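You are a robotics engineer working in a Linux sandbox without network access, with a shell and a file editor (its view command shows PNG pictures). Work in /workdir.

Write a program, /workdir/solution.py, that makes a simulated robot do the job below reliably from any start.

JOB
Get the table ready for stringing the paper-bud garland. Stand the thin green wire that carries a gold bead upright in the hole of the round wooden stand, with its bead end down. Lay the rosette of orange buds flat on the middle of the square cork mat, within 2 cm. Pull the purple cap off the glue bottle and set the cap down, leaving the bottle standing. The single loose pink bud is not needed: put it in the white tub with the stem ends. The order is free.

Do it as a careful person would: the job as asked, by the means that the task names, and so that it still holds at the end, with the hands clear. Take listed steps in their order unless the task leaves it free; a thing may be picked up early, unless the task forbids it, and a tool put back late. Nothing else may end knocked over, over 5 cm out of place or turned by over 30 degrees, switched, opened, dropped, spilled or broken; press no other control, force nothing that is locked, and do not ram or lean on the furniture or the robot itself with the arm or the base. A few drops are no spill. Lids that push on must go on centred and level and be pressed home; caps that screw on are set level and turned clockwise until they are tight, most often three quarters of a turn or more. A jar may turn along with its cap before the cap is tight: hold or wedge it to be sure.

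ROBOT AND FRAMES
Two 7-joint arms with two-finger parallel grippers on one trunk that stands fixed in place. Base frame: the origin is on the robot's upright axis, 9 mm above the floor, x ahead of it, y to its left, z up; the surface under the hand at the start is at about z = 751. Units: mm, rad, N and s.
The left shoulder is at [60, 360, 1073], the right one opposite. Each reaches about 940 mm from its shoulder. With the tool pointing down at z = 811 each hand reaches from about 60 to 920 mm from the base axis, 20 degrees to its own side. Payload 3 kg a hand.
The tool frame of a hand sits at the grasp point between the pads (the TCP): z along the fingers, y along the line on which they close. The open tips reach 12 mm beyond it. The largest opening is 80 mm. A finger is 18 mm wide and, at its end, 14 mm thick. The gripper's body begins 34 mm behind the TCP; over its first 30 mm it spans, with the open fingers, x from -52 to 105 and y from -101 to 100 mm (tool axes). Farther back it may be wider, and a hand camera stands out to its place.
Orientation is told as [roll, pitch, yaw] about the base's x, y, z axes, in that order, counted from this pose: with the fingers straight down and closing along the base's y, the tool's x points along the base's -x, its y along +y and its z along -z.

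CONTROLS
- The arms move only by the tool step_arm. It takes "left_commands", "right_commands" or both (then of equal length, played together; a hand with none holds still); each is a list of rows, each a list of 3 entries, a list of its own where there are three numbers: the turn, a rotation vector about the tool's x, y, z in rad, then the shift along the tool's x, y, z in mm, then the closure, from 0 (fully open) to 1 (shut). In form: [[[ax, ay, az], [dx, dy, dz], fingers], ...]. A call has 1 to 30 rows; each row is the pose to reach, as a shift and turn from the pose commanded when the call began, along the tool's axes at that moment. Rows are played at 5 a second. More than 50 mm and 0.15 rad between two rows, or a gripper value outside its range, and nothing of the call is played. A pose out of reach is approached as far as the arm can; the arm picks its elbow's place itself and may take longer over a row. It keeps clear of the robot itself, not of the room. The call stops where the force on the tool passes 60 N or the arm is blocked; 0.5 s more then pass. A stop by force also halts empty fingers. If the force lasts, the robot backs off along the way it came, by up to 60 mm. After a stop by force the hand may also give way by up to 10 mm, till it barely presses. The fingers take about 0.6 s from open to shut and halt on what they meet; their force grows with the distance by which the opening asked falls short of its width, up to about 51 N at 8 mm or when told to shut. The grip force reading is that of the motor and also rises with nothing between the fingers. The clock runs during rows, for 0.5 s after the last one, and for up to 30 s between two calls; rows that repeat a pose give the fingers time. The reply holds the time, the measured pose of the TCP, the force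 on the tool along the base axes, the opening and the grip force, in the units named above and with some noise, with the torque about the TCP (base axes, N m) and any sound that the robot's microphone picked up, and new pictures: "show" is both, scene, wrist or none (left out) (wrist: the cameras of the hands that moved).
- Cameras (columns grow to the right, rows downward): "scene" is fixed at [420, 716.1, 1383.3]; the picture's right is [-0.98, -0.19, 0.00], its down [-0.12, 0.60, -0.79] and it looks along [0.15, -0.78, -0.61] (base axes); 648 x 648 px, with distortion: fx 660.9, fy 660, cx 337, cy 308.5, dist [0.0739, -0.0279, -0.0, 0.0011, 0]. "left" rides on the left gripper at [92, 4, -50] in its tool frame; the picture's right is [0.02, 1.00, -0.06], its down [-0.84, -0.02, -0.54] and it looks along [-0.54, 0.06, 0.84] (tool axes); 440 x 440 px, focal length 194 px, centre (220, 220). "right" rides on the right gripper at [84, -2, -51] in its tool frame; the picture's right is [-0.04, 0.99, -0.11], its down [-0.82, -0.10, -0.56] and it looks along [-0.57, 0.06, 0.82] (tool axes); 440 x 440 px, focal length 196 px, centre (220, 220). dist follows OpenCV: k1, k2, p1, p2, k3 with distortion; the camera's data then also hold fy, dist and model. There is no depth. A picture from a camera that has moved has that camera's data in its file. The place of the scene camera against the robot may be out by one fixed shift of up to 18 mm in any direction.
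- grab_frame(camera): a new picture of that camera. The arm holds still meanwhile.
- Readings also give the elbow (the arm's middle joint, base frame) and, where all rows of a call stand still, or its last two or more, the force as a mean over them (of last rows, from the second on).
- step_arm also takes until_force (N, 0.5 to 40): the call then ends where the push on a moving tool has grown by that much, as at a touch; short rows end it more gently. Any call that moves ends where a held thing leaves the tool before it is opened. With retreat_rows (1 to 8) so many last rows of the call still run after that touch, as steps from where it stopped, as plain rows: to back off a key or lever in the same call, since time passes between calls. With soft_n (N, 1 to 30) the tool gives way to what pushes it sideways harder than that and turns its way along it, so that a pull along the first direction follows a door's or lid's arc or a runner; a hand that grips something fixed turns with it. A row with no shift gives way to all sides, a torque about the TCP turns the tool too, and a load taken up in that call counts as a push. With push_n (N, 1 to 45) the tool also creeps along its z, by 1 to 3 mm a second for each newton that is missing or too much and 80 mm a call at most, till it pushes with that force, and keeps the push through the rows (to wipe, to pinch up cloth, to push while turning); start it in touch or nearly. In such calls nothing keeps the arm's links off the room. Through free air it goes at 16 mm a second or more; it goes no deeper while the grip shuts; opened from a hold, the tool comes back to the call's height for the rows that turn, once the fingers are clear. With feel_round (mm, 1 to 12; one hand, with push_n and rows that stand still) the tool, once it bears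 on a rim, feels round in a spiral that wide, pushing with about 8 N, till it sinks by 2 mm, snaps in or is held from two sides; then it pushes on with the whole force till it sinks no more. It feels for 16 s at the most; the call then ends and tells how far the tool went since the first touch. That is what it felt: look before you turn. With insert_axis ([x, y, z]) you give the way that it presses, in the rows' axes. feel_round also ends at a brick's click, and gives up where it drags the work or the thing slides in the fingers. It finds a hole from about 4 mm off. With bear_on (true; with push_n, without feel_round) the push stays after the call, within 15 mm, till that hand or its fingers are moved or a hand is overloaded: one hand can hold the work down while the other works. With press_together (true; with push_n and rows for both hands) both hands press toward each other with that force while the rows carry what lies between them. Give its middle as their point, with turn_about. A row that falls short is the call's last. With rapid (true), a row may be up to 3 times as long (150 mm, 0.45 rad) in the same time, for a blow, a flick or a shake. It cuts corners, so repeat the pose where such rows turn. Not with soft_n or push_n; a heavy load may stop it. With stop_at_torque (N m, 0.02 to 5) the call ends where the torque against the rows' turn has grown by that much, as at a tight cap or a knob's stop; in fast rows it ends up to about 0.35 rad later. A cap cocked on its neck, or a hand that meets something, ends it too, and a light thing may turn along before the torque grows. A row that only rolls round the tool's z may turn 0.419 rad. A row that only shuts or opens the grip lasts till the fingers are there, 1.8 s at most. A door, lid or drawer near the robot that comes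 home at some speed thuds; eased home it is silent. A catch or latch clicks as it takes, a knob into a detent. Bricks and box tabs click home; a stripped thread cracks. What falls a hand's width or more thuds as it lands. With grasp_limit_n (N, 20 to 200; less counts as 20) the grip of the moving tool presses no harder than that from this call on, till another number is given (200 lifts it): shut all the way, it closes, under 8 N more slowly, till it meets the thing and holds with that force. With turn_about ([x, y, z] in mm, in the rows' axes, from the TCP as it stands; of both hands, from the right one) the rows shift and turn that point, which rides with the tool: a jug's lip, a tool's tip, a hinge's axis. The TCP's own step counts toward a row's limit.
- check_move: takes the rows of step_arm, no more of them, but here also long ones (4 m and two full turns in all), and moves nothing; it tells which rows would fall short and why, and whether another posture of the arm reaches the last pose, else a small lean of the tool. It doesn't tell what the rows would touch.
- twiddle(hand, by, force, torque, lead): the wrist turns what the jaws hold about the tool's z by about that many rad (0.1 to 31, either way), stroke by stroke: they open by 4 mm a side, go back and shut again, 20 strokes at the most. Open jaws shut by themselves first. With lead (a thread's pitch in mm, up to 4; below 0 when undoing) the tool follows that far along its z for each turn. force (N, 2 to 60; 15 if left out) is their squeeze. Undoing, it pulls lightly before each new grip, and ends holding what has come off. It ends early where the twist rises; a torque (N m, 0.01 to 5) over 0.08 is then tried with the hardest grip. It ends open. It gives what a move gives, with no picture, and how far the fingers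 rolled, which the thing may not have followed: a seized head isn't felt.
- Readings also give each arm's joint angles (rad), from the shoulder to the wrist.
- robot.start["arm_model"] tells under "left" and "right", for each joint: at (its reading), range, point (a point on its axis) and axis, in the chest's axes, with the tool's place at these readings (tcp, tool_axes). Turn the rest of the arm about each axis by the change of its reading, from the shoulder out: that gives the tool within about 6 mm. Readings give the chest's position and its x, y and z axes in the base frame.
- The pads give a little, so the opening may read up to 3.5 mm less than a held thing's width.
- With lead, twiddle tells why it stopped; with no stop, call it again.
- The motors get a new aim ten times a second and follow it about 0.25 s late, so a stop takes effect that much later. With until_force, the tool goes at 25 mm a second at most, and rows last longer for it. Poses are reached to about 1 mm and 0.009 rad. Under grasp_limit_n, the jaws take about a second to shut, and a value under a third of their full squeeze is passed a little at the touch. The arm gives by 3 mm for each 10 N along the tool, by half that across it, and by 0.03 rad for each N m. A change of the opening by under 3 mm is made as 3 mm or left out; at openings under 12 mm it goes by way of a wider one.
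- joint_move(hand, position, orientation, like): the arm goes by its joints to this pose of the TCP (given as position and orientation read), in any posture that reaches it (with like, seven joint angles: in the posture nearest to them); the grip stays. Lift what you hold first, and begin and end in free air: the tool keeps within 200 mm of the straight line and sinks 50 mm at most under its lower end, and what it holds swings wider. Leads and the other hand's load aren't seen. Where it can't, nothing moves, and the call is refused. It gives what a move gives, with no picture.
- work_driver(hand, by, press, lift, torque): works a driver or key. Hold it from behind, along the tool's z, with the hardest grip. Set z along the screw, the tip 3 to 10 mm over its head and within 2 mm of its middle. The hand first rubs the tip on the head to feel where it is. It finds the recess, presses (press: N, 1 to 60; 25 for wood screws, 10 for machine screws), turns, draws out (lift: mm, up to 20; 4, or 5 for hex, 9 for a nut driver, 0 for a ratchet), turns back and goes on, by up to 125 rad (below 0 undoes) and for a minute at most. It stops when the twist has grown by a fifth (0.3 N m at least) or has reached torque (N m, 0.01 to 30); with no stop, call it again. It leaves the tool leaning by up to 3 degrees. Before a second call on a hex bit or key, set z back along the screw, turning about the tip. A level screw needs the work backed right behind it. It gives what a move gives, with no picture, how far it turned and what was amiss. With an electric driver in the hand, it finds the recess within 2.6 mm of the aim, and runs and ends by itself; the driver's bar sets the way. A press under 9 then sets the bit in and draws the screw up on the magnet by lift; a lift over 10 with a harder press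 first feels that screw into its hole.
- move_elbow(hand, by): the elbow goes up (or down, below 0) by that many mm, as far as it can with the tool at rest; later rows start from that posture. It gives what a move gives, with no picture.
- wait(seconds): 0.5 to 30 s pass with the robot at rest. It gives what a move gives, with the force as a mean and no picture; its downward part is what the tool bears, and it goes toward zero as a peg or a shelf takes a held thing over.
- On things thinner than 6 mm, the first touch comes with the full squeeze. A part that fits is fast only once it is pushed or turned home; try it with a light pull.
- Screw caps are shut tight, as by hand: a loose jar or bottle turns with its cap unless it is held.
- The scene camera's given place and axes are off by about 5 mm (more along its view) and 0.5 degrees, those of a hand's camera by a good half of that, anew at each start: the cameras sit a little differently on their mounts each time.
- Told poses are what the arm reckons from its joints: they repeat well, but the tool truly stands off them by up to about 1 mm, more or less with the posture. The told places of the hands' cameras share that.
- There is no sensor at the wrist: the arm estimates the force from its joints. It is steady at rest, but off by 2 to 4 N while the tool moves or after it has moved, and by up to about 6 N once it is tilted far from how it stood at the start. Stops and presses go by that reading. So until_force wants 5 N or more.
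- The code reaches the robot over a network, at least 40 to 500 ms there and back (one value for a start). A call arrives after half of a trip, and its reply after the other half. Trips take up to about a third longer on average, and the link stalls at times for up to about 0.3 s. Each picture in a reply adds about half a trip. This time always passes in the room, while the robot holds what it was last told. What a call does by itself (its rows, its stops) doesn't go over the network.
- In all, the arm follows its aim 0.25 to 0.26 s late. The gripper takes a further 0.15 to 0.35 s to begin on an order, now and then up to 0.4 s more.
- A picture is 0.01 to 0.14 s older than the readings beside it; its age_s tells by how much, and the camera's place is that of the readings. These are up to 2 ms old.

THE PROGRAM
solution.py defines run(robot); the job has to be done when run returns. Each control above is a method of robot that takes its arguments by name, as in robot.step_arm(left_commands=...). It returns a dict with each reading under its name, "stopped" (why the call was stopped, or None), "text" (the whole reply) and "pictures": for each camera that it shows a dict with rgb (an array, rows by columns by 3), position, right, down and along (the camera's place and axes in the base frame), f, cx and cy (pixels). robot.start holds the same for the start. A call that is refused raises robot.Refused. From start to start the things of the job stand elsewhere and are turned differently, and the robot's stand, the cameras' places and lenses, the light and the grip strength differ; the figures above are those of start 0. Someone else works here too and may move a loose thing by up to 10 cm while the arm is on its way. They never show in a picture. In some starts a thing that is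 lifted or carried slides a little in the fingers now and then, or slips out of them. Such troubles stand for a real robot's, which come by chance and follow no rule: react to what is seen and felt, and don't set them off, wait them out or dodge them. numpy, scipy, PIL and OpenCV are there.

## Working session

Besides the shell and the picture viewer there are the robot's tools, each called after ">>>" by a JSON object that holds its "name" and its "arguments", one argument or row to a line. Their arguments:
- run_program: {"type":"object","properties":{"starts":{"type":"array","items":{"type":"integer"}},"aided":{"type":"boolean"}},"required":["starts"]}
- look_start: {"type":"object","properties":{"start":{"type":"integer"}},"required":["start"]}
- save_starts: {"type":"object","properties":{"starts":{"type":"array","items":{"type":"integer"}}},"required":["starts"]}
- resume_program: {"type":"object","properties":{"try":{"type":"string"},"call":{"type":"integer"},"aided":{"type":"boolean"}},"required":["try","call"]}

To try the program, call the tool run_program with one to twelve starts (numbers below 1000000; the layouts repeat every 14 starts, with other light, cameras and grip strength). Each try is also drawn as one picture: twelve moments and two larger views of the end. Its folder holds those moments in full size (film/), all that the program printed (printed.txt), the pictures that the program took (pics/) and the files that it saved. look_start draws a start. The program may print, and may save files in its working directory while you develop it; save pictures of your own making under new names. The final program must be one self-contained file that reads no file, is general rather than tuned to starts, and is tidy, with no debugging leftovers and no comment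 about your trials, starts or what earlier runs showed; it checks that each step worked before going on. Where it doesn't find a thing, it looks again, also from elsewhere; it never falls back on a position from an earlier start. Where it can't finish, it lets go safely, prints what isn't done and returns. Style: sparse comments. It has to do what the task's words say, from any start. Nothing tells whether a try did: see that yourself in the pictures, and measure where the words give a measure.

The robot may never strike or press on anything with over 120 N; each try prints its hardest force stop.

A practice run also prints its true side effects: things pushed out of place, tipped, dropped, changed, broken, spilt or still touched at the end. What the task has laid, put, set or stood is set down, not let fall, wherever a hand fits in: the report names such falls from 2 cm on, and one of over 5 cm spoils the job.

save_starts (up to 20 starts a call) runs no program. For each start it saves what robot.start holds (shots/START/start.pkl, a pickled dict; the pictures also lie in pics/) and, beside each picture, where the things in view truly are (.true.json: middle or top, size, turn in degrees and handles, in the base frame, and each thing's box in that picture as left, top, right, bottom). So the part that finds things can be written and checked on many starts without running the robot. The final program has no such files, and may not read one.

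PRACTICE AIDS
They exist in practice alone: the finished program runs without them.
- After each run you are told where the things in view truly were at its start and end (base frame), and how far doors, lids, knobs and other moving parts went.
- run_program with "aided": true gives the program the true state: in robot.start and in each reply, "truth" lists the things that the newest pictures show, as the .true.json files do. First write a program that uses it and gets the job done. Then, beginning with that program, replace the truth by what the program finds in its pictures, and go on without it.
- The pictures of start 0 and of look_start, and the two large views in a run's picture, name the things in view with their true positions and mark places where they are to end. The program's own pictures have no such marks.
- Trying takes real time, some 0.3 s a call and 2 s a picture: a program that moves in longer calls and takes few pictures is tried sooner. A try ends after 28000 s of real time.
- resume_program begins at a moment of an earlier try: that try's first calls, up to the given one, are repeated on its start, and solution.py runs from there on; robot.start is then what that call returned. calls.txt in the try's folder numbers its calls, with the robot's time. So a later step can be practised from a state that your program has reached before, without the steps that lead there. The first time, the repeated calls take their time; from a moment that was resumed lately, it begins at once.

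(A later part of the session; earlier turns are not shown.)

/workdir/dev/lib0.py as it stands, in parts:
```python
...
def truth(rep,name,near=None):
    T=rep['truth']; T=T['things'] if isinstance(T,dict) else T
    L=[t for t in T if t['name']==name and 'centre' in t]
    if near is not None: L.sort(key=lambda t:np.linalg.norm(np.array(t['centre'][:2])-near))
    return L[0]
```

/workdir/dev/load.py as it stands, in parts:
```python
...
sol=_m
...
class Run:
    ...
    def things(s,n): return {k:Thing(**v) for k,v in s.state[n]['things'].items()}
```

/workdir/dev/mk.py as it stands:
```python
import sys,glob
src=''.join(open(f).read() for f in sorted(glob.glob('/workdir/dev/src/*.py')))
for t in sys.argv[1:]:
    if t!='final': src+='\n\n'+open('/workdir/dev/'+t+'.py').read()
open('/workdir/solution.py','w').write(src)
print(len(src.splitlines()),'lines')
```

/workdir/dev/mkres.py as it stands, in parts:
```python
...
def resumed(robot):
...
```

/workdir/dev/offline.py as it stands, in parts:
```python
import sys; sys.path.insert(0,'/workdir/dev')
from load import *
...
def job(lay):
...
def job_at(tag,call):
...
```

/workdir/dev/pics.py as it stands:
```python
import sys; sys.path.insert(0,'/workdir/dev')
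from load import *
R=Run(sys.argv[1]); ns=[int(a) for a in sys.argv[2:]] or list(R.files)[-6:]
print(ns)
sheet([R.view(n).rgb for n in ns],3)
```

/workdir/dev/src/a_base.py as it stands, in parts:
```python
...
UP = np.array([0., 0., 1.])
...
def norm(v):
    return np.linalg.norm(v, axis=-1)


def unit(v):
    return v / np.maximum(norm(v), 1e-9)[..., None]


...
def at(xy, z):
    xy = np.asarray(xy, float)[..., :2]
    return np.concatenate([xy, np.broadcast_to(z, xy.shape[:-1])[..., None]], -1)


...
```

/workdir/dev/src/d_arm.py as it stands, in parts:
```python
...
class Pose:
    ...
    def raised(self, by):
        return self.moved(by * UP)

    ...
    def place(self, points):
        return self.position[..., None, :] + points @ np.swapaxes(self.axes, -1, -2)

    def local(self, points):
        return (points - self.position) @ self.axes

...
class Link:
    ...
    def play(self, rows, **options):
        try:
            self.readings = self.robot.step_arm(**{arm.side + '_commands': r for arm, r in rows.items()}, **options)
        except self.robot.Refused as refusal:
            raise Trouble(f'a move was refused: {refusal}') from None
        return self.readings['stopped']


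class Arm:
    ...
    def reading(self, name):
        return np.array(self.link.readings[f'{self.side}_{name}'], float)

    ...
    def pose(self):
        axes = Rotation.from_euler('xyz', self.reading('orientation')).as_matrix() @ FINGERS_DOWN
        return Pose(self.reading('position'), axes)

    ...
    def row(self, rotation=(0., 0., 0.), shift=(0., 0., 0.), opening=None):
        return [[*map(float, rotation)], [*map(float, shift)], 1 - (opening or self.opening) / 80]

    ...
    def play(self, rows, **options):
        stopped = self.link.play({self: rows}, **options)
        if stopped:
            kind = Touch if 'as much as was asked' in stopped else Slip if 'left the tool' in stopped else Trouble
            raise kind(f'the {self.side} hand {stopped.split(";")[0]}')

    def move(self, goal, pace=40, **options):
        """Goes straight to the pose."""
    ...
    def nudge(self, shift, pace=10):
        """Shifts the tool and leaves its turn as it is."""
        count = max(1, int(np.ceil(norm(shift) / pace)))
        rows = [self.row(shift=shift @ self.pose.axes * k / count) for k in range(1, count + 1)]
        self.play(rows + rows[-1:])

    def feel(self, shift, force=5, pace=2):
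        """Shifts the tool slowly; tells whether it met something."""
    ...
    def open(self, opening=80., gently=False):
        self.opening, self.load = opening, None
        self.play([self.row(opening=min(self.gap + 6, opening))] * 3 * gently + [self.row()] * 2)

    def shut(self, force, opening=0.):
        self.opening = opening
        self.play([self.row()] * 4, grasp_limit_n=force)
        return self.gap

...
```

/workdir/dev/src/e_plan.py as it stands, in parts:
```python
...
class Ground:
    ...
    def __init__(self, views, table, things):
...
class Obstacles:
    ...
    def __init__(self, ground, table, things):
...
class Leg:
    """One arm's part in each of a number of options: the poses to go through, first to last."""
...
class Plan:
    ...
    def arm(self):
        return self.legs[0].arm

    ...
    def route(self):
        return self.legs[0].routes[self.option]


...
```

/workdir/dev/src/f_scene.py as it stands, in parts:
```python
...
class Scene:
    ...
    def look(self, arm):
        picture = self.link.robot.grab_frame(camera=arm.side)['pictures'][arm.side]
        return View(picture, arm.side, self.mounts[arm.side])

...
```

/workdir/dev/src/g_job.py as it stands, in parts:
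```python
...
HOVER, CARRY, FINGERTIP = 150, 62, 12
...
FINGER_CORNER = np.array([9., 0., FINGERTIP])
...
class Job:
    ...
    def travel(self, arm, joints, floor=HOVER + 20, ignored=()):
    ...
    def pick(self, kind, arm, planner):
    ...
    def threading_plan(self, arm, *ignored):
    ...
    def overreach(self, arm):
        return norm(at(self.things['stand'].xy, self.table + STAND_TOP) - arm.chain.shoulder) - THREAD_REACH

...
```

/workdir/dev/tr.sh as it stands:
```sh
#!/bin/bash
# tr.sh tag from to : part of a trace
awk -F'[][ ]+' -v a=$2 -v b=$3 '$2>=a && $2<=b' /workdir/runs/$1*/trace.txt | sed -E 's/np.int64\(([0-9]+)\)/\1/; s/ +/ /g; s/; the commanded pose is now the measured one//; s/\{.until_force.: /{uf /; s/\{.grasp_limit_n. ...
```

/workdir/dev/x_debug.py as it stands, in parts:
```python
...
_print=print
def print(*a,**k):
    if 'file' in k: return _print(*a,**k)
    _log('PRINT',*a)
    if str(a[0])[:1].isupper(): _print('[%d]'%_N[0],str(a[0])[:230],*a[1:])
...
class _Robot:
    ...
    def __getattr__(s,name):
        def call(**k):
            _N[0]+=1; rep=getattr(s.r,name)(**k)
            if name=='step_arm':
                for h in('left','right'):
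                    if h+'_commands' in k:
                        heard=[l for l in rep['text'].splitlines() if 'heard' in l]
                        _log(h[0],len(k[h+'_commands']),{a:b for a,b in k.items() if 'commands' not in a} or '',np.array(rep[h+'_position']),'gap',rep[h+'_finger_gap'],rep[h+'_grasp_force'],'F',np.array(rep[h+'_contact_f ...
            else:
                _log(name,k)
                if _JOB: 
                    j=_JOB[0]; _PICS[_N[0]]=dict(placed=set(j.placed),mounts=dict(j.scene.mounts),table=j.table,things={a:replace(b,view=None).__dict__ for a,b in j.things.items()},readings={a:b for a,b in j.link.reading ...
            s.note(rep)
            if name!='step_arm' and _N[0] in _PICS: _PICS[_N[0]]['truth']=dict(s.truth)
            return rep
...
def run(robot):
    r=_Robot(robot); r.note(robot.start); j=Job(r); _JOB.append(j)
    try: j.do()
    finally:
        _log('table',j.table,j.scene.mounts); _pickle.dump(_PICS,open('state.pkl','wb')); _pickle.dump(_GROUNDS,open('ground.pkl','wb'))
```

```bash
cd /workdir && unset Q; for f in $(grep -l "draw_stand" runs/0[23]*/trace.txt); do echo "== $f $(grep -m1 'truth stand' $f | sed 's/.*stand//') $(grep 'table' $f | tail -1 | cut -c13-25)"; sed -n '/>> draw_stand/,/>> survey/p' $f | grep -E -B1 -A1 "grasp_limit|drawing_plan.*\(" | grep -v "None\|>>" | sed -E 's/ +/ /g; s/ q \[[^]]*\]//; s/^\[ ?([0-9]+) [0-9]+\]/\1/; s/F \[[^]]*\]//; s/np.int64//' | grep -E "grasp_limit|truth stand|drawing" | cut -c1-80 | uniq; done
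```

```text
== runs/028_start0/trace.txt  [920.0, -63.0, 765.0] 115.0 0  table 751.400
296 < drawing_plan right stand bottle ('right', 39.4, (195), [0.3, 1.1, 0.1, 1.3
303 l 4 {'grasp_limit_n': 30} [ 600.2 -160.9 853.1] gap 20.9 29.4  
310 < drawing_plan right stand ('right', 39.4, (195), [0.3, 1.1, 0.1, 1.3, -0.1,
318 r 4 {'grasp_limit_n': 20} [897.7 -70.5 779.4] gap 40.0 0.1  
318 truth stand [952.0, -52.0, 765.0] 113.0 0 
== runs/028_start2/trace.txt  [912.0, -39.0, 780.0] 3.0 0  table 766.309
133 < drawing_plan right stand ('right', 22.3, (201), [0.4, 1.1, -0.0, 1.3, 0.1,
140 r 4 {'grasp_limit_n': 20} [898.2 -44.8 793.4] gap 65.2 16.7  
140 truth stand [912.0, -39.0, 781.0] 3.0 0 
== runs/030_start0/trace.txt  [920.0, -63.0, 765.0] 115.0 0  table 751.409
158 < drawing_plan right stand ('right', 75.0, (374), [-0.1, 1.2, 0.6, 1.2, -0.5
166 r 4 {'grasp_limit_n': 20} [902.6 -77. 779.2] gap 64.4 17.1  
166 truth stand [920.0, -62.0, 765.0] 114.0 0 
== runs/030_start18/trace.txt  [915.0, 20.0, 780.0] -117.0 0  table 766.709
113 < drawing_plan left stand ('left', 38.9, (202), [0.4, 1.1, -0.0, 1.3, 0.1, 0
117 < drawing_plan left stand ('left', 4.3, (198), [0.4, 1.1, 0.0, 1.3, -0.2, 0.
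123 l 4 {'grasp_limit_n': 20} [867.4 -19.4 792.8] gap 69.2 18.4  
123 truth stand [878.0, -24.0, 780.0] -118.0 0 
== runs/034_start0/trace.txt  [920.0, -63.0, 765.0] 115.0 0  table 751.7 {
125 < drawing_plan right stand bottle ('right', 33.9, (192), [0.3, 1.1, 0.0, 1.3
132 r 4 {'grasp_limit_n': 30} [ 602.9 -159.1 853.2] gap 20.9 30.2  
139 < drawing_plan right stand ('right', 32.4, (192), [0.3, 1.1, 0.0, 1.3, -0.1,
147 r 4 {'grasp_limit_n': 20} [904.5 -68.5 779.6] gap 64.3 19.7  
147 truth stand [926.0, -62.0, 765.0] 124.0 0 
160 < drawing_plan right stand ('right', 11.0, (144), [0.3, 1.0, -0.0, 1.4, -0.3
167 r 4 {'grasp_limit_n': 20} [886.7 -75.3 778.2] gap 64.5 19.4  
167 truth stand [899.0, -72.0, 765.0] 126.0 0 
== runs/034_start10/trace.txt  [938.0, 143.0, 782.0] 125.0 0  table 767.909
110 < drawing_plan left stand ('left', 13.7, (189), [0.3, 1.0, -0.0, 1.3, 0.1, 0
117 l 4 {'grasp_limit_n': 20} [925.9 145.5 795.8] gap 69.1 17.1  
== runs/035_start14/trace.txt  [920.0, -63.0, 765.0] 115.0 0  table 751.009
125 < drawing_plan right stand ('right', 55.3, (392), [0.4, 1.1, 0.0, 1.2, 1.3, 
132 truth stand [923.0, -65.0, 765.0] 116.0 0 
133 r 4 {'grasp_limit_n': 20} [905.5 -75.6 777.6] gap 65.1 15.7  
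133 truth stand [921.0, -62.0, 765.0] 115.0 0 
== runs/035_start16/trace.txt  [912.0, -39.0, 780.0] 3.0 0  table 766.609
123 < drawing_plan right stand ('right', 19.3, (199), [0.4, 1.1, -0.0, 1.3, 0.1,
131 r 4 {'grasp_limit_n': 20} [900.9 -42.8 792.9] gap 65.3 16.3  
131 truth stand [912.0, -38.0, 780.0] 2.0 0 
== runs/035_start32/trace.txt  [915.0, 20.0, 780.0] -117.0 0  table 766.600
113 < drawing_plan left stand ('left', 38.6, (202), [0.4, 1.1, -0.0, 1.3, 0.1, 0
121 l 4 {'grasp_limit_n': 20} [896.7 27.4 793.6] gap 49.8 0.0  
121 truth stand [936.0, 14.0, 780.0] -136.0 0 
```

```bash
cd /workdir; cat > dev/x_e.py <<'E'
def run(robot):
    j,r=resumed(robot); arm=j.arms[0]
    def say(tag): _print(tag,arm.pose.place(FINGER_CORNER[None])[0]-j.table*UP,'gap',arm.gap,arm.reading('grasp_force'),'stand',r.truth['stand'])
    say('at'); ahead=unit(at(arm.pose.axes[:,2],0.))
    arm.nudge(5*UP+4*ahead,3); say('up')
    arm.shut(20,62); say('shut')
    arm.nudge(-25*ahead,3); say('drawn')
E
python dev/mkres.py 035_start32 120 x_e
```

```text
1776 lines
```

>>> {"name": "resume_program", "arguments": {
  "try": "035_start32",
  "call": 120,
  "aided": true
}}

```text
start 32: the program ran to its end; ended at 235 s after 3 calls; force stops 0; side effects: none; picture: runs/036_start32/film.png
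truly, at the start (base frame, mm): garland wire middle [486.0, 53.0, 770.0], turned -86.0 degrees; wire stand middle [915.0, 20.0, 780.0], turned -117.0 degrees; bud rosette middle [449.0, -54.0, 770.0], turned 6.0 degrees; cork mat top [690.0, -24.0, 772.0], turned -98.0 degrees; glue bottle middle [643.0, -230.0, 828.0], turned 83.0 degrees; dyed paper bud middle [601.0, 242.0, 769.0], turned -126.0 degrees; white tub middle [713.0, 152.0, 782.0], turned -90.0 degrees; glue cap middle [643.0, -230.0, 882.0], turned 83.0 degrees; awl middle [661.0, -370.0, 774.0], turned -88.0 degrees; bud rosette middle [864.0, -265.0, 774.0], turned -71.0 degrees; bud rosette middle [860.0, -199.0, 774.0], turned -88.0 degrees; cork mat middle [690.0, -24.0, 769.0], turned -95.0 degrees; medium-stemmed paper bud middle [762.0, 303.0, 774.0], turned 62.0 degrees; long-stemmed paper bud middle [782.0, 287.0, 774.0], turned -12.0 degrees; medium-stemmed paper bud middle [786.0, 294.0, 774.0], turned -32.0 degrees; white card disc middle [740.0, 59.0, 767.0], turned -71.0 degrees
truly, at the end (base frame, mm): garland wire middle [486.0, 53.0, 770.0], turned -86.0 degrees; wire stand middle [934.0, 10.0, 780.0], turned -110.0 degrees; bud rosette middle [690.0, -24.0, 776.0], turned -22.0 degrees; cork mat top [690.0, -24.0, 772.0], turned -98.0 degrees; glue bottle middle [644.0, -230.0, 828.0], turned 83.0 degrees; dyed paper bud middle [707.0, 141.0, 770.0], turned -121.0 degrees; white tub middle [712.0, 152.0, 782.0], turned -90.0 degrees; printed card disc middle [840.0, 51.0, 767.0], turned -77.0 degrees; white card disc middle [830.0, 46.0, 767.0], turned -97.0 degrees; printed card disc middle [834.0, 77.0, 767.0], turned -71.0 degrees; printed card disc middle [814.0, 62.0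, 767.0], turned -43.0 degrees; printed card disc middle [834.0, 106.0, 767.0], turned -88.0 degrees; white card disc middle [852.0, 139.0, 767.0], turned -102.0 degrees; white card disc middle [782.0, 90.0, 767.0], turned -88.0 degrees; white card disc middle [740.0, 59.0, 767.0], turned -71.0 degrees; cork mat middle [690.0, -24.0, 769.0], turned -95.0 degrees
truly, parts that move: desk fan vanes turns from 0 (shut) to 180 (open) degrees: 0 at the start, 0 to 0 on the way, 0 at the end; desk fan speed dial turns from 0 (shut) to 120 (open) degrees: 0 at the start, 0 to 0 on the way, 0 at the end
at [910.8  22.3  24.7] gap 79.8 0.1 stand ([915.0, 20.0, 780.0], -117.0, 0)
up [911.7  20.8  30. ] gap 79.8 0.0 stand ([915.0, 20.0, 780.0], -117.0, 0)
shut [911.7  20.9  30. ] gap 61.7 0.1 stand ([934.0, 10.0, 780.0], -110.0, 0)
drawn [891.4  29.5  30.2] gap 61.7 0.0 stand ([934.0, 10.0, 780.0], -110.0, 0)
```

```bash
cd /workdir && cat > dev/x_e.py <<'E'
def run(robot):
    j,r=resumed(robot); arm=j.arms[0]
    def say(tag): _print(tag,arm.pose.position-j.table*UP,'F',arm.reading('contact_force'),'stand',r.truth['stand'],'wire',r.truth['wire'][2],arm.pose.local(np.array(r.truth['wire'][0])))
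    try:
        j.pick('wire',arm,j.slant_plan)
        st=j.things['stand']; back=unit(arm.chain.shoulder[:2]-st.xy); j.things['stand']=replace(st,xy=st.xy+24*back)
        p=j.threading_plan(arm); j.things['stand']=st
        j.travel(arm,p.starts[0],CARRY); arm.move(p.route[2].raised(8),15); say('over'); j.scene.look(arm)
        arm.feel(-14*UP,pace=1); say('touch')
        arm.nudge(at(15*back,0.),2); say('drawn')
        arm.nudge(at(15*back,0.),2); say('drawn')
        arm.nudge(10*UP); say('up')
    finally: _pickle.dump(_PICS,open('state.pkl','wb'))
E
python dev/mkres.py 035_start32 113 x_e
```

```text
1776 lines
```

>>> {"name": "resume_program", "arguments": {
  "try": "035_start32",
  "call": 113,
  "aided": true
}}

```text
start 32: the program crashed; ended at 226 s after 10 calls; force stops 0; side effects: garland wire is still touched; picture: runs/037_start32/film.png
truly, at the start (base frame, mm): garland wire middle [486.0, 53.0, 770.0], turned -86.0 degrees; wire stand middle [915.0, 20.0, 780.0], turned -117.0 degrees; bud rosette middle [449.0, -54.0, 770.0], turned 6.0 degrees; cork mat top [690.0, -24.0, 772.0], turned -98.0 degrees; glue bottle middle [643.0, -230.0, 828.0], turned 83.0 degrees; dyed paper bud middle [601.0, 242.0, 769.0], turned -126.0 degrees; white tub middle [713.0, 152.0, 782.0], turned -90.0 degrees; glue cap middle [643.0, -230.0, 882.0], turned 83.0 degrees; awl middle [661.0, -370.0, 774.0], turned -88.0 degrees; bud rosette middle [864.0, -265.0, 774.0], turned -71.0 degrees; bud rosette middle [860.0, -199.0, 774.0], turned -88.0 degrees; cork mat middle [690.0, -24.0, 769.0], turned -95.0 degrees; medium-stemmed paper bud middle [762.0, 303.0, 774.0], turned 62.0 degrees; long-stemmed paper bud middle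 [782.0, 287.0, 774.0], turned -12.0 degrees; medium-stemmed paper bud middle [786.0, 294.0, 774.0], turned -32.0 degrees; white card disc middle [740.0, 59.0, 767.0], turned -71.0 degrees
truly, at the end (base frame, mm): garland wire middle [485.0, 53.0, 818.0], turned -85.0 degrees; wire stand middle [915.0, 20.0, 780.0], turned -117.0 degrees; bud rosette middle [690.0, -24.0, 776.0], turned -22.0 degrees; cork mat top [690.0, -24.0, 772.0], turned -98.0 degrees; glue bottle middle [644.0, -230.0, 828.0], turned 83.0 degrees; dyed paper bud middle [707.0, 141.0, 770.0], turned -121.0 degrees; white tub middle [712.0, 152.0, 782.0], turned -90.0 degrees; cork mat middle [690.0, -24.0, 769.0], turned -95.0 degrees; thread drawer middle [576.0, -57.0, 663.0], slid to 0.0 (shut 0.0, open 300.0); white card disc middle [740.0, 59.0, 767.0], turned -71.0 degrees; white card disc middle [782.0, 90.0, 767.0], turned -88.0 degrees; white card disc middle [809.0, 61.0, 767.0], turned -43.0 degrees; printed card disc middle [814.0, 62.0, 767.0], turned -43.0 degrees; white card disc middle [830.0, 46.0, 767.0], turned -97.0 degrees; printed card disc middle [834.0, 77.0, 767.0], turned -71.0 degrees; printed card disc middle [834.0, 106.0, 767.0], turned -88.0 degrees
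truly, parts that move: desk fan vanes turns from 0 (shut) to 180 (open) degrees: 0 at the start, 0 to 0 on the way, 0 at the end; desk fan speed dial turns from 0 (shut) to 120 (open) degrees: 0 at the start, 0 to 0 on the way, 0 at the end; thread drawer slides from 0 (shut) to 300 (open) mm: 0 at the start, 0 to 0 on the way, 0 at the end
Traceback (most recent call last):
  File "solution.py", line 1798, in run
    j.travel(arm,p.starts[0],CARRY); arm.move(p.route[2].raised(8),15); say('over'); j.scene.look(arm)
                 ^^^^^^^^
AttributeError: 'NoneType' object has no attribute 'starts'
```

```bash
cd /workdir && cat > /tmp/t.py <<'E'
import sys; sys.path.insert(0,'/workdir/dev')
from offline import *
j=job_at('035_start32',113); arm=j.arms[0]; st=j.things['stand']; back=unit(arm.chain.shoulder[:2]-st.xy)
for lb in (.8,.7,.62,.55):
    sol.Leg.__init__.__defaults__=(lb,)
    for d in range(0,40,2):
        j.things['stand']=replace(st,xy=st.xy+d*back); p=j.threading_plan(arm,'wire')
        if p: print(lb,d,round(j.overreach(arm)+932),-120+8*p.option,round(p.cost),[round(norm(r.position-arm.chain.shoulder)) for r in p.route]); break
print([round(min(job(l).overreach(a) for a in j.arms)+932) for l in range(14)])
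E
python /tmp/t.py; sed -i "s/p=j.threading_plan(arm);/Leg.__init__.__defaults__=(.62,); p=j.threading_plan(arm);/" dev/x_e.py; python dev/mkres.py 035_start32 113 x_e
```

```text
0.8 28 934 -24 17 [871, 899, 919, 923]
0.7 20 942 -24 18 [879, 907, 927, 930]
0.62 16 946 -24 20 [883, 910, 931, 934]
0.55 12 950 -24 22 [887, 914, 934, 938]
[956, 913, 952, 880, 961, 657, 716, 844, 928, 621, 946, 886, 895, 556]
1776 lines
```

>>> {"name": "resume_program", "arguments": {
  "try": "035_start32",
  "call": 113,
  "aided": true
}}

```text
start 32: the program ran to its end; ended at 244 s after 18 calls; force stops 0; side effects: garland wire is still touched; picture: runs/038_start32/film.png
truly, at the start (base frame, mm): garland wire middle [486.0, 53.0, 770.0], turned -86.0 degrees; wire stand middle [915.0, 20.0, 780.0], turned -117.0 degrees; bud rosette middle [449.0, -54.0, 770.0], turned 6.0 degrees; cork mat top [690.0, -24.0, 772.0], turned -98.0 degrees; glue bottle middle [643.0, -230.0, 828.0], turned 83.0 degrees; dyed paper bud middle [601.0, 242.0, 769.0], turned -126.0 degrees; white tub middle [713.0, 152.0, 782.0], turned -90.0 degrees; glue cap middle [643.0, -230.0, 882.0], turned 83.0 degrees; awl middle [661.0, -370.0, 774.0], turned -88.0 degrees; bud rosette middle [864.0, -265.0, 774.0], turned -71.0 degrees; bud rosette middle [860.0, -199.0, 774.0], turned -88.0 degrees; cork mat middle [690.0, -24.0, 769.0], turned -95.0 degrees; medium-stemmed paper bud middle [762.0, 303.0, 774.0], turned 62.0 degrees; long-stemmed paper bud middle [782.0, 287.0, 774.0], turned -12.0 degrees; medium-stemmed paper bud middle [786.0, 294.0, 774.0], turned -32.0 degrees; white card disc middle [740.0, 59.0, 767.0], turned -71.0 degrees
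truly, at the end (base frame, mm): garland wire middle [865.0, 39.0, 874.0], turned 53.0 degrees; wire stand middle [912.0, 21.0, 780.0], turned -117.0 degrees; bud rosette middle [690.0, -24.0, 776.0], turned -22.0 degrees; cork mat top [690.0, -24.0, 772.0], turned -98.0 degrees; glue bottle middle [644.0, -230.0, 828.0], turned 83.0 degrees; white tub middle [712.0, 152.0, 782.0], turned -90.0 degrees; printed card disc middle [840.0, 51.0, 767.0], turned -77.0 degrees; white card disc middle [830.0, 46.0, 767.0], turned -97.0 degrees; printed card disc middle [834.0, 77.0, 767.0], turned -71.0 degrees; printed card disc middle [814.0, 62.0, 767.0], turned -43.0 degrees; white card disc middle [809.0, 61.0, 767.0], turned -43.0 degrees; printed card disc middle [834.0, 106.0, 767.0], turned -88.0 degrees; white card disc middle [782.0, 90.0, 767.0], turned -88.0 degrees; white card disc middle [852.0, 139.0, 767.0], turned -102.0 degrees; white card disc middle [740.0, 59.0, 767.0], turned -71.0 degrees; cork mat middle [690.0, -24.0, 769.0], turned -95.0 degrees
over [885.7  34.4  62.5] F [ 1.5 -0.3 -1.6] stand ([915.0, 20.0, 780.0], -117.0, 0) wire 0 [41.4 -0.  -7.3]
touch [886.1  35.   57. ] F [ 2.2  0.5 -0.8] stand ([915.0, 20.0, 780.0], -118.0, 0) wire 0 [41.3 -0.  -6.3]
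drawn [871.8  40.   57. ] F [ 2.2 -0.4 -1.5] stand ([912.0, 21.0, 780.0], -117.0, 0) wire 0 [41.1  0.5 -6.7]
drawn [858.5  45.8  57.2] F [ 2.8  0.6 -0.9] stand ([912.0, 21.0, 780.0], -117.0, 0) wire 0 [41.9  0.1 -7. ]
up [858.5  45.6  66.7] F [ 2.2  0.3 -3. ] stand ([912.0, 21.0, 780.0], -117.0, 0) wire 0 [41.4 -0.  -6.9]
```

```bash
cd /workdir && cat > dev/x_e.py <<'E'
def run(robot):
    j,r=resumed(robot); arm=j.arms[0]; arm.opening=0
    def say(tag): _print(tag,arm.pose.position-j.table*UP,'F',arm.reading('contact_force'),'stand',r.truth['stand'],'wire',r.truth['wire'][2],arm.pose.local(np.array(r.truth['wire'][0])))
    try:
        j.pick('wire',arm,j.slant_plan)
        st=j.things['stand']; back=unit(arm.chain.shoulder[:2]-st.xy); j.things['stand']=replace(st,xy=st.xy+20*back)
        Leg.__init__.__defaults__=(.62,); p=j.threading_plan(arm); j.things['stand']=st
        j.travel(arm,p.starts[0],CARRY); arm.move(p.route[2].raised(8),15); say('over')
        arm.feel(-14*UP,pace=1); say('touch')
        ax=arm.pose.axes
        for n in (3,3,6):
            s=arm.link.play({arm:[arm.row(shift=at(back*1.5*k,0.)@ax) for k in (0,0,0,1,2,3,4,5,6)]},push_n=n,insert_axis=[*map(float,-UP@ax)]); say('push %s'%s)
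        arm.nudge(10*UP); say('up')
    finally: _pickle.dump(_PICS,open('state.pkl','wb'))
E
python dev/mkres.py 035_start32 113 x_e
```

```text
1776 lines
```

>>> {"name": "resume_program", "arguments": {
  "try": "035_start32",
  "call": 113,
  "aided": true
}}

```text
start 32: the program ran to its end; ended at 246 s after 18 calls; force stops 0; side effects: garland wire is still touched; picture: runs/039_start32/film.png
truly, at the start (base frame, mm): garland wire middle [486.0, 53.0, 770.0], turned -86.0 degrees; wire stand middle [915.0, 20.0, 780.0], turned -117.0 degrees; bud rosette middle [449.0, -54.0, 770.0], turned 6.0 degrees; cork mat top [690.0, -24.0, 772.0], turned -98.0 degrees; glue bottle middle [643.0, -230.0, 828.0], turned 83.0 degrees; dyed paper bud middle [601.0, 242.0, 769.0], turned -126.0 degrees; white tub middle [713.0, 152.0, 782.0], turned -90.0 degrees; glue cap middle [643.0, -230.0, 882.0], turned 83.0 degrees; awl middle [661.0, -370.0, 774.0], turned -88.0 degrees; bud rosette middle [864.0, -265.0, 774.0], turned -71.0 degrees; bud rosette middle [860.0, -199.0, 774.0], turned -88.0 degrees; cork mat middle [690.0, -24.0, 769.0], turned -95.0 degrees; medium-stemmed paper bud middle [762.0, 303.0, 774.0], turned 62.0 degrees; long-stemmed paper bud middle [782.0, 287.0, 774.0], turned -12.0 degrees; medium-stemmed paper bud middle [786.0, 294.0, 774.0], turned -32.0 degrees; white card disc middle [740.0, 59.0, 767.0], turned -71.0 degrees
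truly, at the end (base frame, mm): garland wire middle [865.0, 40.0, 869.0], turned 52.0 degrees; wire stand middle [895.0, 27.0, 780.0], turned -117.0 degrees; bud rosette middle [690.0, -24.0, 776.0], turned -22.0 degrees; cork mat top [690.0, -24.0, 772.0], turned -98.0 degrees; glue bottle middle [644.0, -230.0, 828.0], turned 83.0 degrees; white tub middle [712.0, 152.0, 782.0], turned -90.0 degrees; printed card disc middle [840.0, 51.0, 767.0], turned -77.0 degrees; white card disc middle [830.0, 46.0, 767.0], turned -97.0 degrees; printed card disc middle [834.0, 77.0, 767.0], turned -71.0 degrees; printed card disc middle [814.0, 62.0, 767.0], turned -43.0 degrees; white card disc middle [809.0, 61.0, 767.0], turned -43.0 degrees; printed card disc middle [834.0, 106.0, 767.0], turned -88.0 degrees; white card disc middle [782.0, 90.0, 767.0], turned -88.0 degrees; white card disc middle [852.0, 139.0, 767.0], turned -102.0 degrees; white card disc middle [740.0, 59.0, 767.0], turned -71.0 degrees; cork mat middle [690.0, -24.0, 769.0], turned -95.0 degrees
over [889.6  32.8  63.1] F [ 1.3  0.5 -1.8] stand ([915.0, 20.0, 780.0], -117.0, 0) wire 3 [43.5  0.8 -5.7]
touch [890.7  33.4  55.5] F [ 0.4  0.8 -1. ] stand ([915.0, 20.0, 780.0], -117.0, 0) wire 3 [43.3 -0.1 -5.3]
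push None [882.3  36.7  55.4] F [3.2 0.  4.4] stand ([908.0, 24.0, 780.0], -118.0, 0) wire 2 [42.8  0.4 -6.5]
push None [873.9  39.8  55.4] F [2.9 0.2 4. ] stand ([900.0, 26.0, 780.0], -118.0, 0) wire 0 [42.4  0.3 -7.5]
push None [865.3  43.5  53.9] F [ 3.4 -1.4  4.4] stand ([896.0, 27.0, 780.0], -118.0, 0) wire 10 [ 40.6   1.8 -13.3]
up [864.5  43.1  59.8] F [ 3.3  0.6 -0.8] stand ([895.0, 27.0, 780.0], -117.0, 0) wire 10 [ 40.4   1.8 -14.1]
```

```bash
cd /workdir; dev/tr.sh 035_start16 134 137 150 | grep -v locate;  dev/tr.sh 035_start16 154 250 130 | grep -E "truth wire|truth stand|hole|PRINT|TOUCH|gl |threading" ; python dev/pics.py 035_start16 163
```

```text
134 r 5 [832.2 -68.1 853. ] gap 80.0 0.2 F [-1.9 -1.7 0.6] 
135 >> survey
135 PRINT Could not look over the table: there is no clear way for the right hand.
135 >> recover
136 r 5 [832.3 -68.2 852.9] gap 80.0 0.2 F [-2. -1.8 0.6] 
137 r 4 [803.9 -79.5 885.4] gap 80.0 0.0 F [-1.8 -1.1 1.8] 
154 r 8 {uf 5} [505.5 50.7 781.5] gap 32.1 0.0 F [-2.3 -1.1 1.1] TOUCH
155 r 4 {gl 20} [505.6 50.7 781.5] gap 11.3 20.3 F [-2.2 -1. 1.1] 
156 r 4 {gl 200} [505.6 50.7 781.5] gap 10.7 59.2 F [-2.3 -1.1 1.1] 
157 truth wire [465.0, 61.0, 818.0] -105.0 93 inhand [42.3 -0.5 -8.4]
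157 < threading_plan right ('right', 13.6, 18, [0.3, 0.9, 0.0, 1.4, 2.2, 0.5, 0.7]) (0.1s)
158 truth wire [646.0, 24.0, 907.0] -161.0 55 inhand [41.8 -0.1 -8.3]
159 truth wire [833.0, -71.0, 912.0] 136.0 0 inhand [41.9 0.2 -7.9]
160 truth wire [832.0, -69.0, 913.0] 136.0 0 inhand [42.5 -0.4 -8.2]
162 truth wire [858.0, -57.0, 876.0] 136.0 1 inhand [42.9 -0.5 -7.6]
163 truth wire [858.0, -58.0, 876.0] 136.0 1 
163 PRINT Could not stand the wire in its hole: the wire has slipped in the fingers.
164 truth wire [858.0, -58.0, 900.0] 136.0 1 inhand [41.9 -0.7 -7.8]
165 truth wire [661.0, 22.0, 911.0] -156.0 49 inhand [42.9 -0.5 -7.7]
166 truth wire [465.0, 62.0, 816.0] -105.0 93 inhand [42.1 -0.5 -8.2]
167 truth wire [466.0, 61.0, 795.0] -104.0 93 inhand [42.2 -0.2 -7.7]
168 r 18 {uf 5} [505.8 50.3 781.3] gap 10.7 58.8 F [-2.1 -0.8 1.1] TOUCH
168 truth wire [466.0, 60.0, 771.0] -104.0 93 inhand [41.5 -0.8 -8. ]
169 truth wire [465.0, 61.0, 771.0] -109.0 93 
179 < threading_plan left wire None (0.0s)
179 < threading_plan right wire ('right', 14.9, 18, [0.3, 0.9, 0.0, 1.4, 2.2, 0.5, 0.7]) (0.1s)
186 r 8 {uf 5} [503.4 48.7 781.4] gap 31.5 0.0 F [-1. -0.1 1.2] TOUCH
187 r 4 {gl 20} [503.4 48.7 781.4] gap 11.3 18.7 F [-1.1 -0.3 1.2] 
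188 r 4 {gl 200} [503.4 48.7 781.4] gap 10.9 59.3 F [-1.1 -0.1 1.3] 
189 truth wire [465.0, 61.0, 818.0] -109.0 93 inhand [41.3 -0.7 -7.9]
189 < threading_plan right ('right', 13.0, 18, [0.3, 0.9, 0.0, 1.4, 2.2, 0.5, 0.7]) (0.3s)
190 truth wire [657.0, 18.0, 907.0] -160.0 52 inhand [41.1 -0.5 -7.7]
191 truth wire [833.0, -71.0, 913.0] 143.0 1 inhand [41.4 0. -7.3]
192 truth wire [832.0, -68.0, 912.0] 144.0 1 inhand [41.5 -0.6 -7.9]
194 truth wire [858.0, -58.0, 874.0] 144.0 0 inhand [41.9 -0.4 -7.1]
195 < hole [884.2 -48.1]
196 truth wire [885.0, -48.0, 876.0] 144.0 0 inhand [41.4 -0.1 -7.3]
197 truth wire [884.0, -49.0, 874.0] 144.0 0 inhand [41.6 0.3 -7.3]
198 truth wire [884.0, -49.0, 875.0] 144.0 0 inhand [41.7 -0.1 -7.3]
199 truth wire [884.0, -48.0, 874.0] 144.0 0 inhand [41.1 -0.4 -7.7]
200 r 15 {uf 5} [878.9 -54. 823. ] gap 10.9 58.9 F [-3.1 -3.1 2.4] TOUCH
200 truth wire [885.0, -47.0, 864.0] 144.0 0 inhand [41.5 -0.8 -6.8]
200 truth stand [884.0, -49.0, 780.0] 2.0 0 
201 truth wire [884.0, -48.0, 872.0] 144.0 0 inhand [41.4 -0.3 -7.5]
202 truth wire [858.0, -58.0, 874.0] 144.0 1 inhand [41.2 -0.3 -7.7]
203 < hole [885.2 -48.1]
204 truth wire [886.0, -47.0, 876.0] 144.0 1 inhand [41.4 -1. -7.4]
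205 truth wire [886.0, -48.0, 875.0] 144.0 1 inhand [40.9 -0.6 -7.8]
206 truth wire [885.0, -48.0, 875.0] 144.0 1 inhand [41.1 -0.1 -7.6]
207 truth wire [886.0, -47.0, 874.0] 144.0 1 inhand [41.7 -0.2 -7. ]
208 r 15 {uf 5} [879.8 -54.1 823.2] gap 10.9 58.6 F [-3.2 -1.5 0.3] TOUCH
208 truth wire [886.0, -47.0, 864.0] 144.0 1 inhand [41.3 -0.6 -6.9]
209 truth wire [886.0, -47.0, 872.0] 144.0 1 inhand [41.9 -0.4 -7. ]
210 truth wire [858.0, -58.0, 874.0] 144.0 1 inhand [41. -0.4 -7.6]
211 < hole [885.4 -48. ]
212 truth wire [886.0, -46.0, 876.0] 144.0 1 inhand [41.4 -0.4 -7.4]
213 truth wire [886.0, -46.0, 875.0] 144.0 1 inhand [42.1 -0.5 -7. ]
214 r 15 {uf 5} [879.4 -53.1 823.1] gap 10.9 58.6 F [-1.8 -1. 1. ] TOUCH
214 truth wire [886.0, -46.0, 864.0] 144.0 1 inhand [41.5 -0.3 -6.7]
214 truth stand [885.0, -49.0, 780.0] 2.0 0 
215 truth wire [886.0, -47.0, 872.0] 144.0 1 inhand [41.6 0.1 -7.3]
216 truth wire [859.0, -58.0, 875.0] 144.0 0 inhand [41.9 -0.2 -7.7]
217 < hole [885.8 -47.9]
218 truth wire [885.0, -47.0, 876.0] 144.0 0 inhand [41.4 -0.1 -7. ]
219 r 16 {uf 5} [878.8 -53.4 823. ] gap 10.9 58.9 F [-3.3 -1.5 2.8] TOUCH
219 truth wire [885.0, -47.0, 864.0] 144.0 0 inhand [41.3 -0.3 -7.3]
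219 truth stand [885.0, -48.0, 780.0] 2.0 0 
220 truth wire [885.0, -47.0, 873.0] 144.0 0 inhand [41.8 -0.8 -7.2]
221 truth wire [859.0, -58.0, 874.0] 144.0 0 inhand [41.8 0.1 -7.5]
222 < hole [886.1 -47.3]
223 truth wire [885.0, -47.0, 876.0] 144.0 0 inhand [41.6 -0.5 -6.7]
224 r 16 {uf 5} [878.5 -53.6 807.3] gap 10.9 58.9 F [-3.2 -0.7 -0.4] TOUCH
224 truth wire [884.0, -47.0, 848.0] 144.0 0 inhand [40.9 -0.8 -7.3]
226 truth wire [884.0, -48.0, 850.0] 144.0 1 inhand [41.6 -0.4 -7.7]
227 truth wire [884.0, -48.0, 841.0] 144.0 0 
250 r 4 {gl 30} [ 541.6 -120.1 868.9] gap 21.0 27.7 F [-0.9 1. 0.2] 
[163]
```

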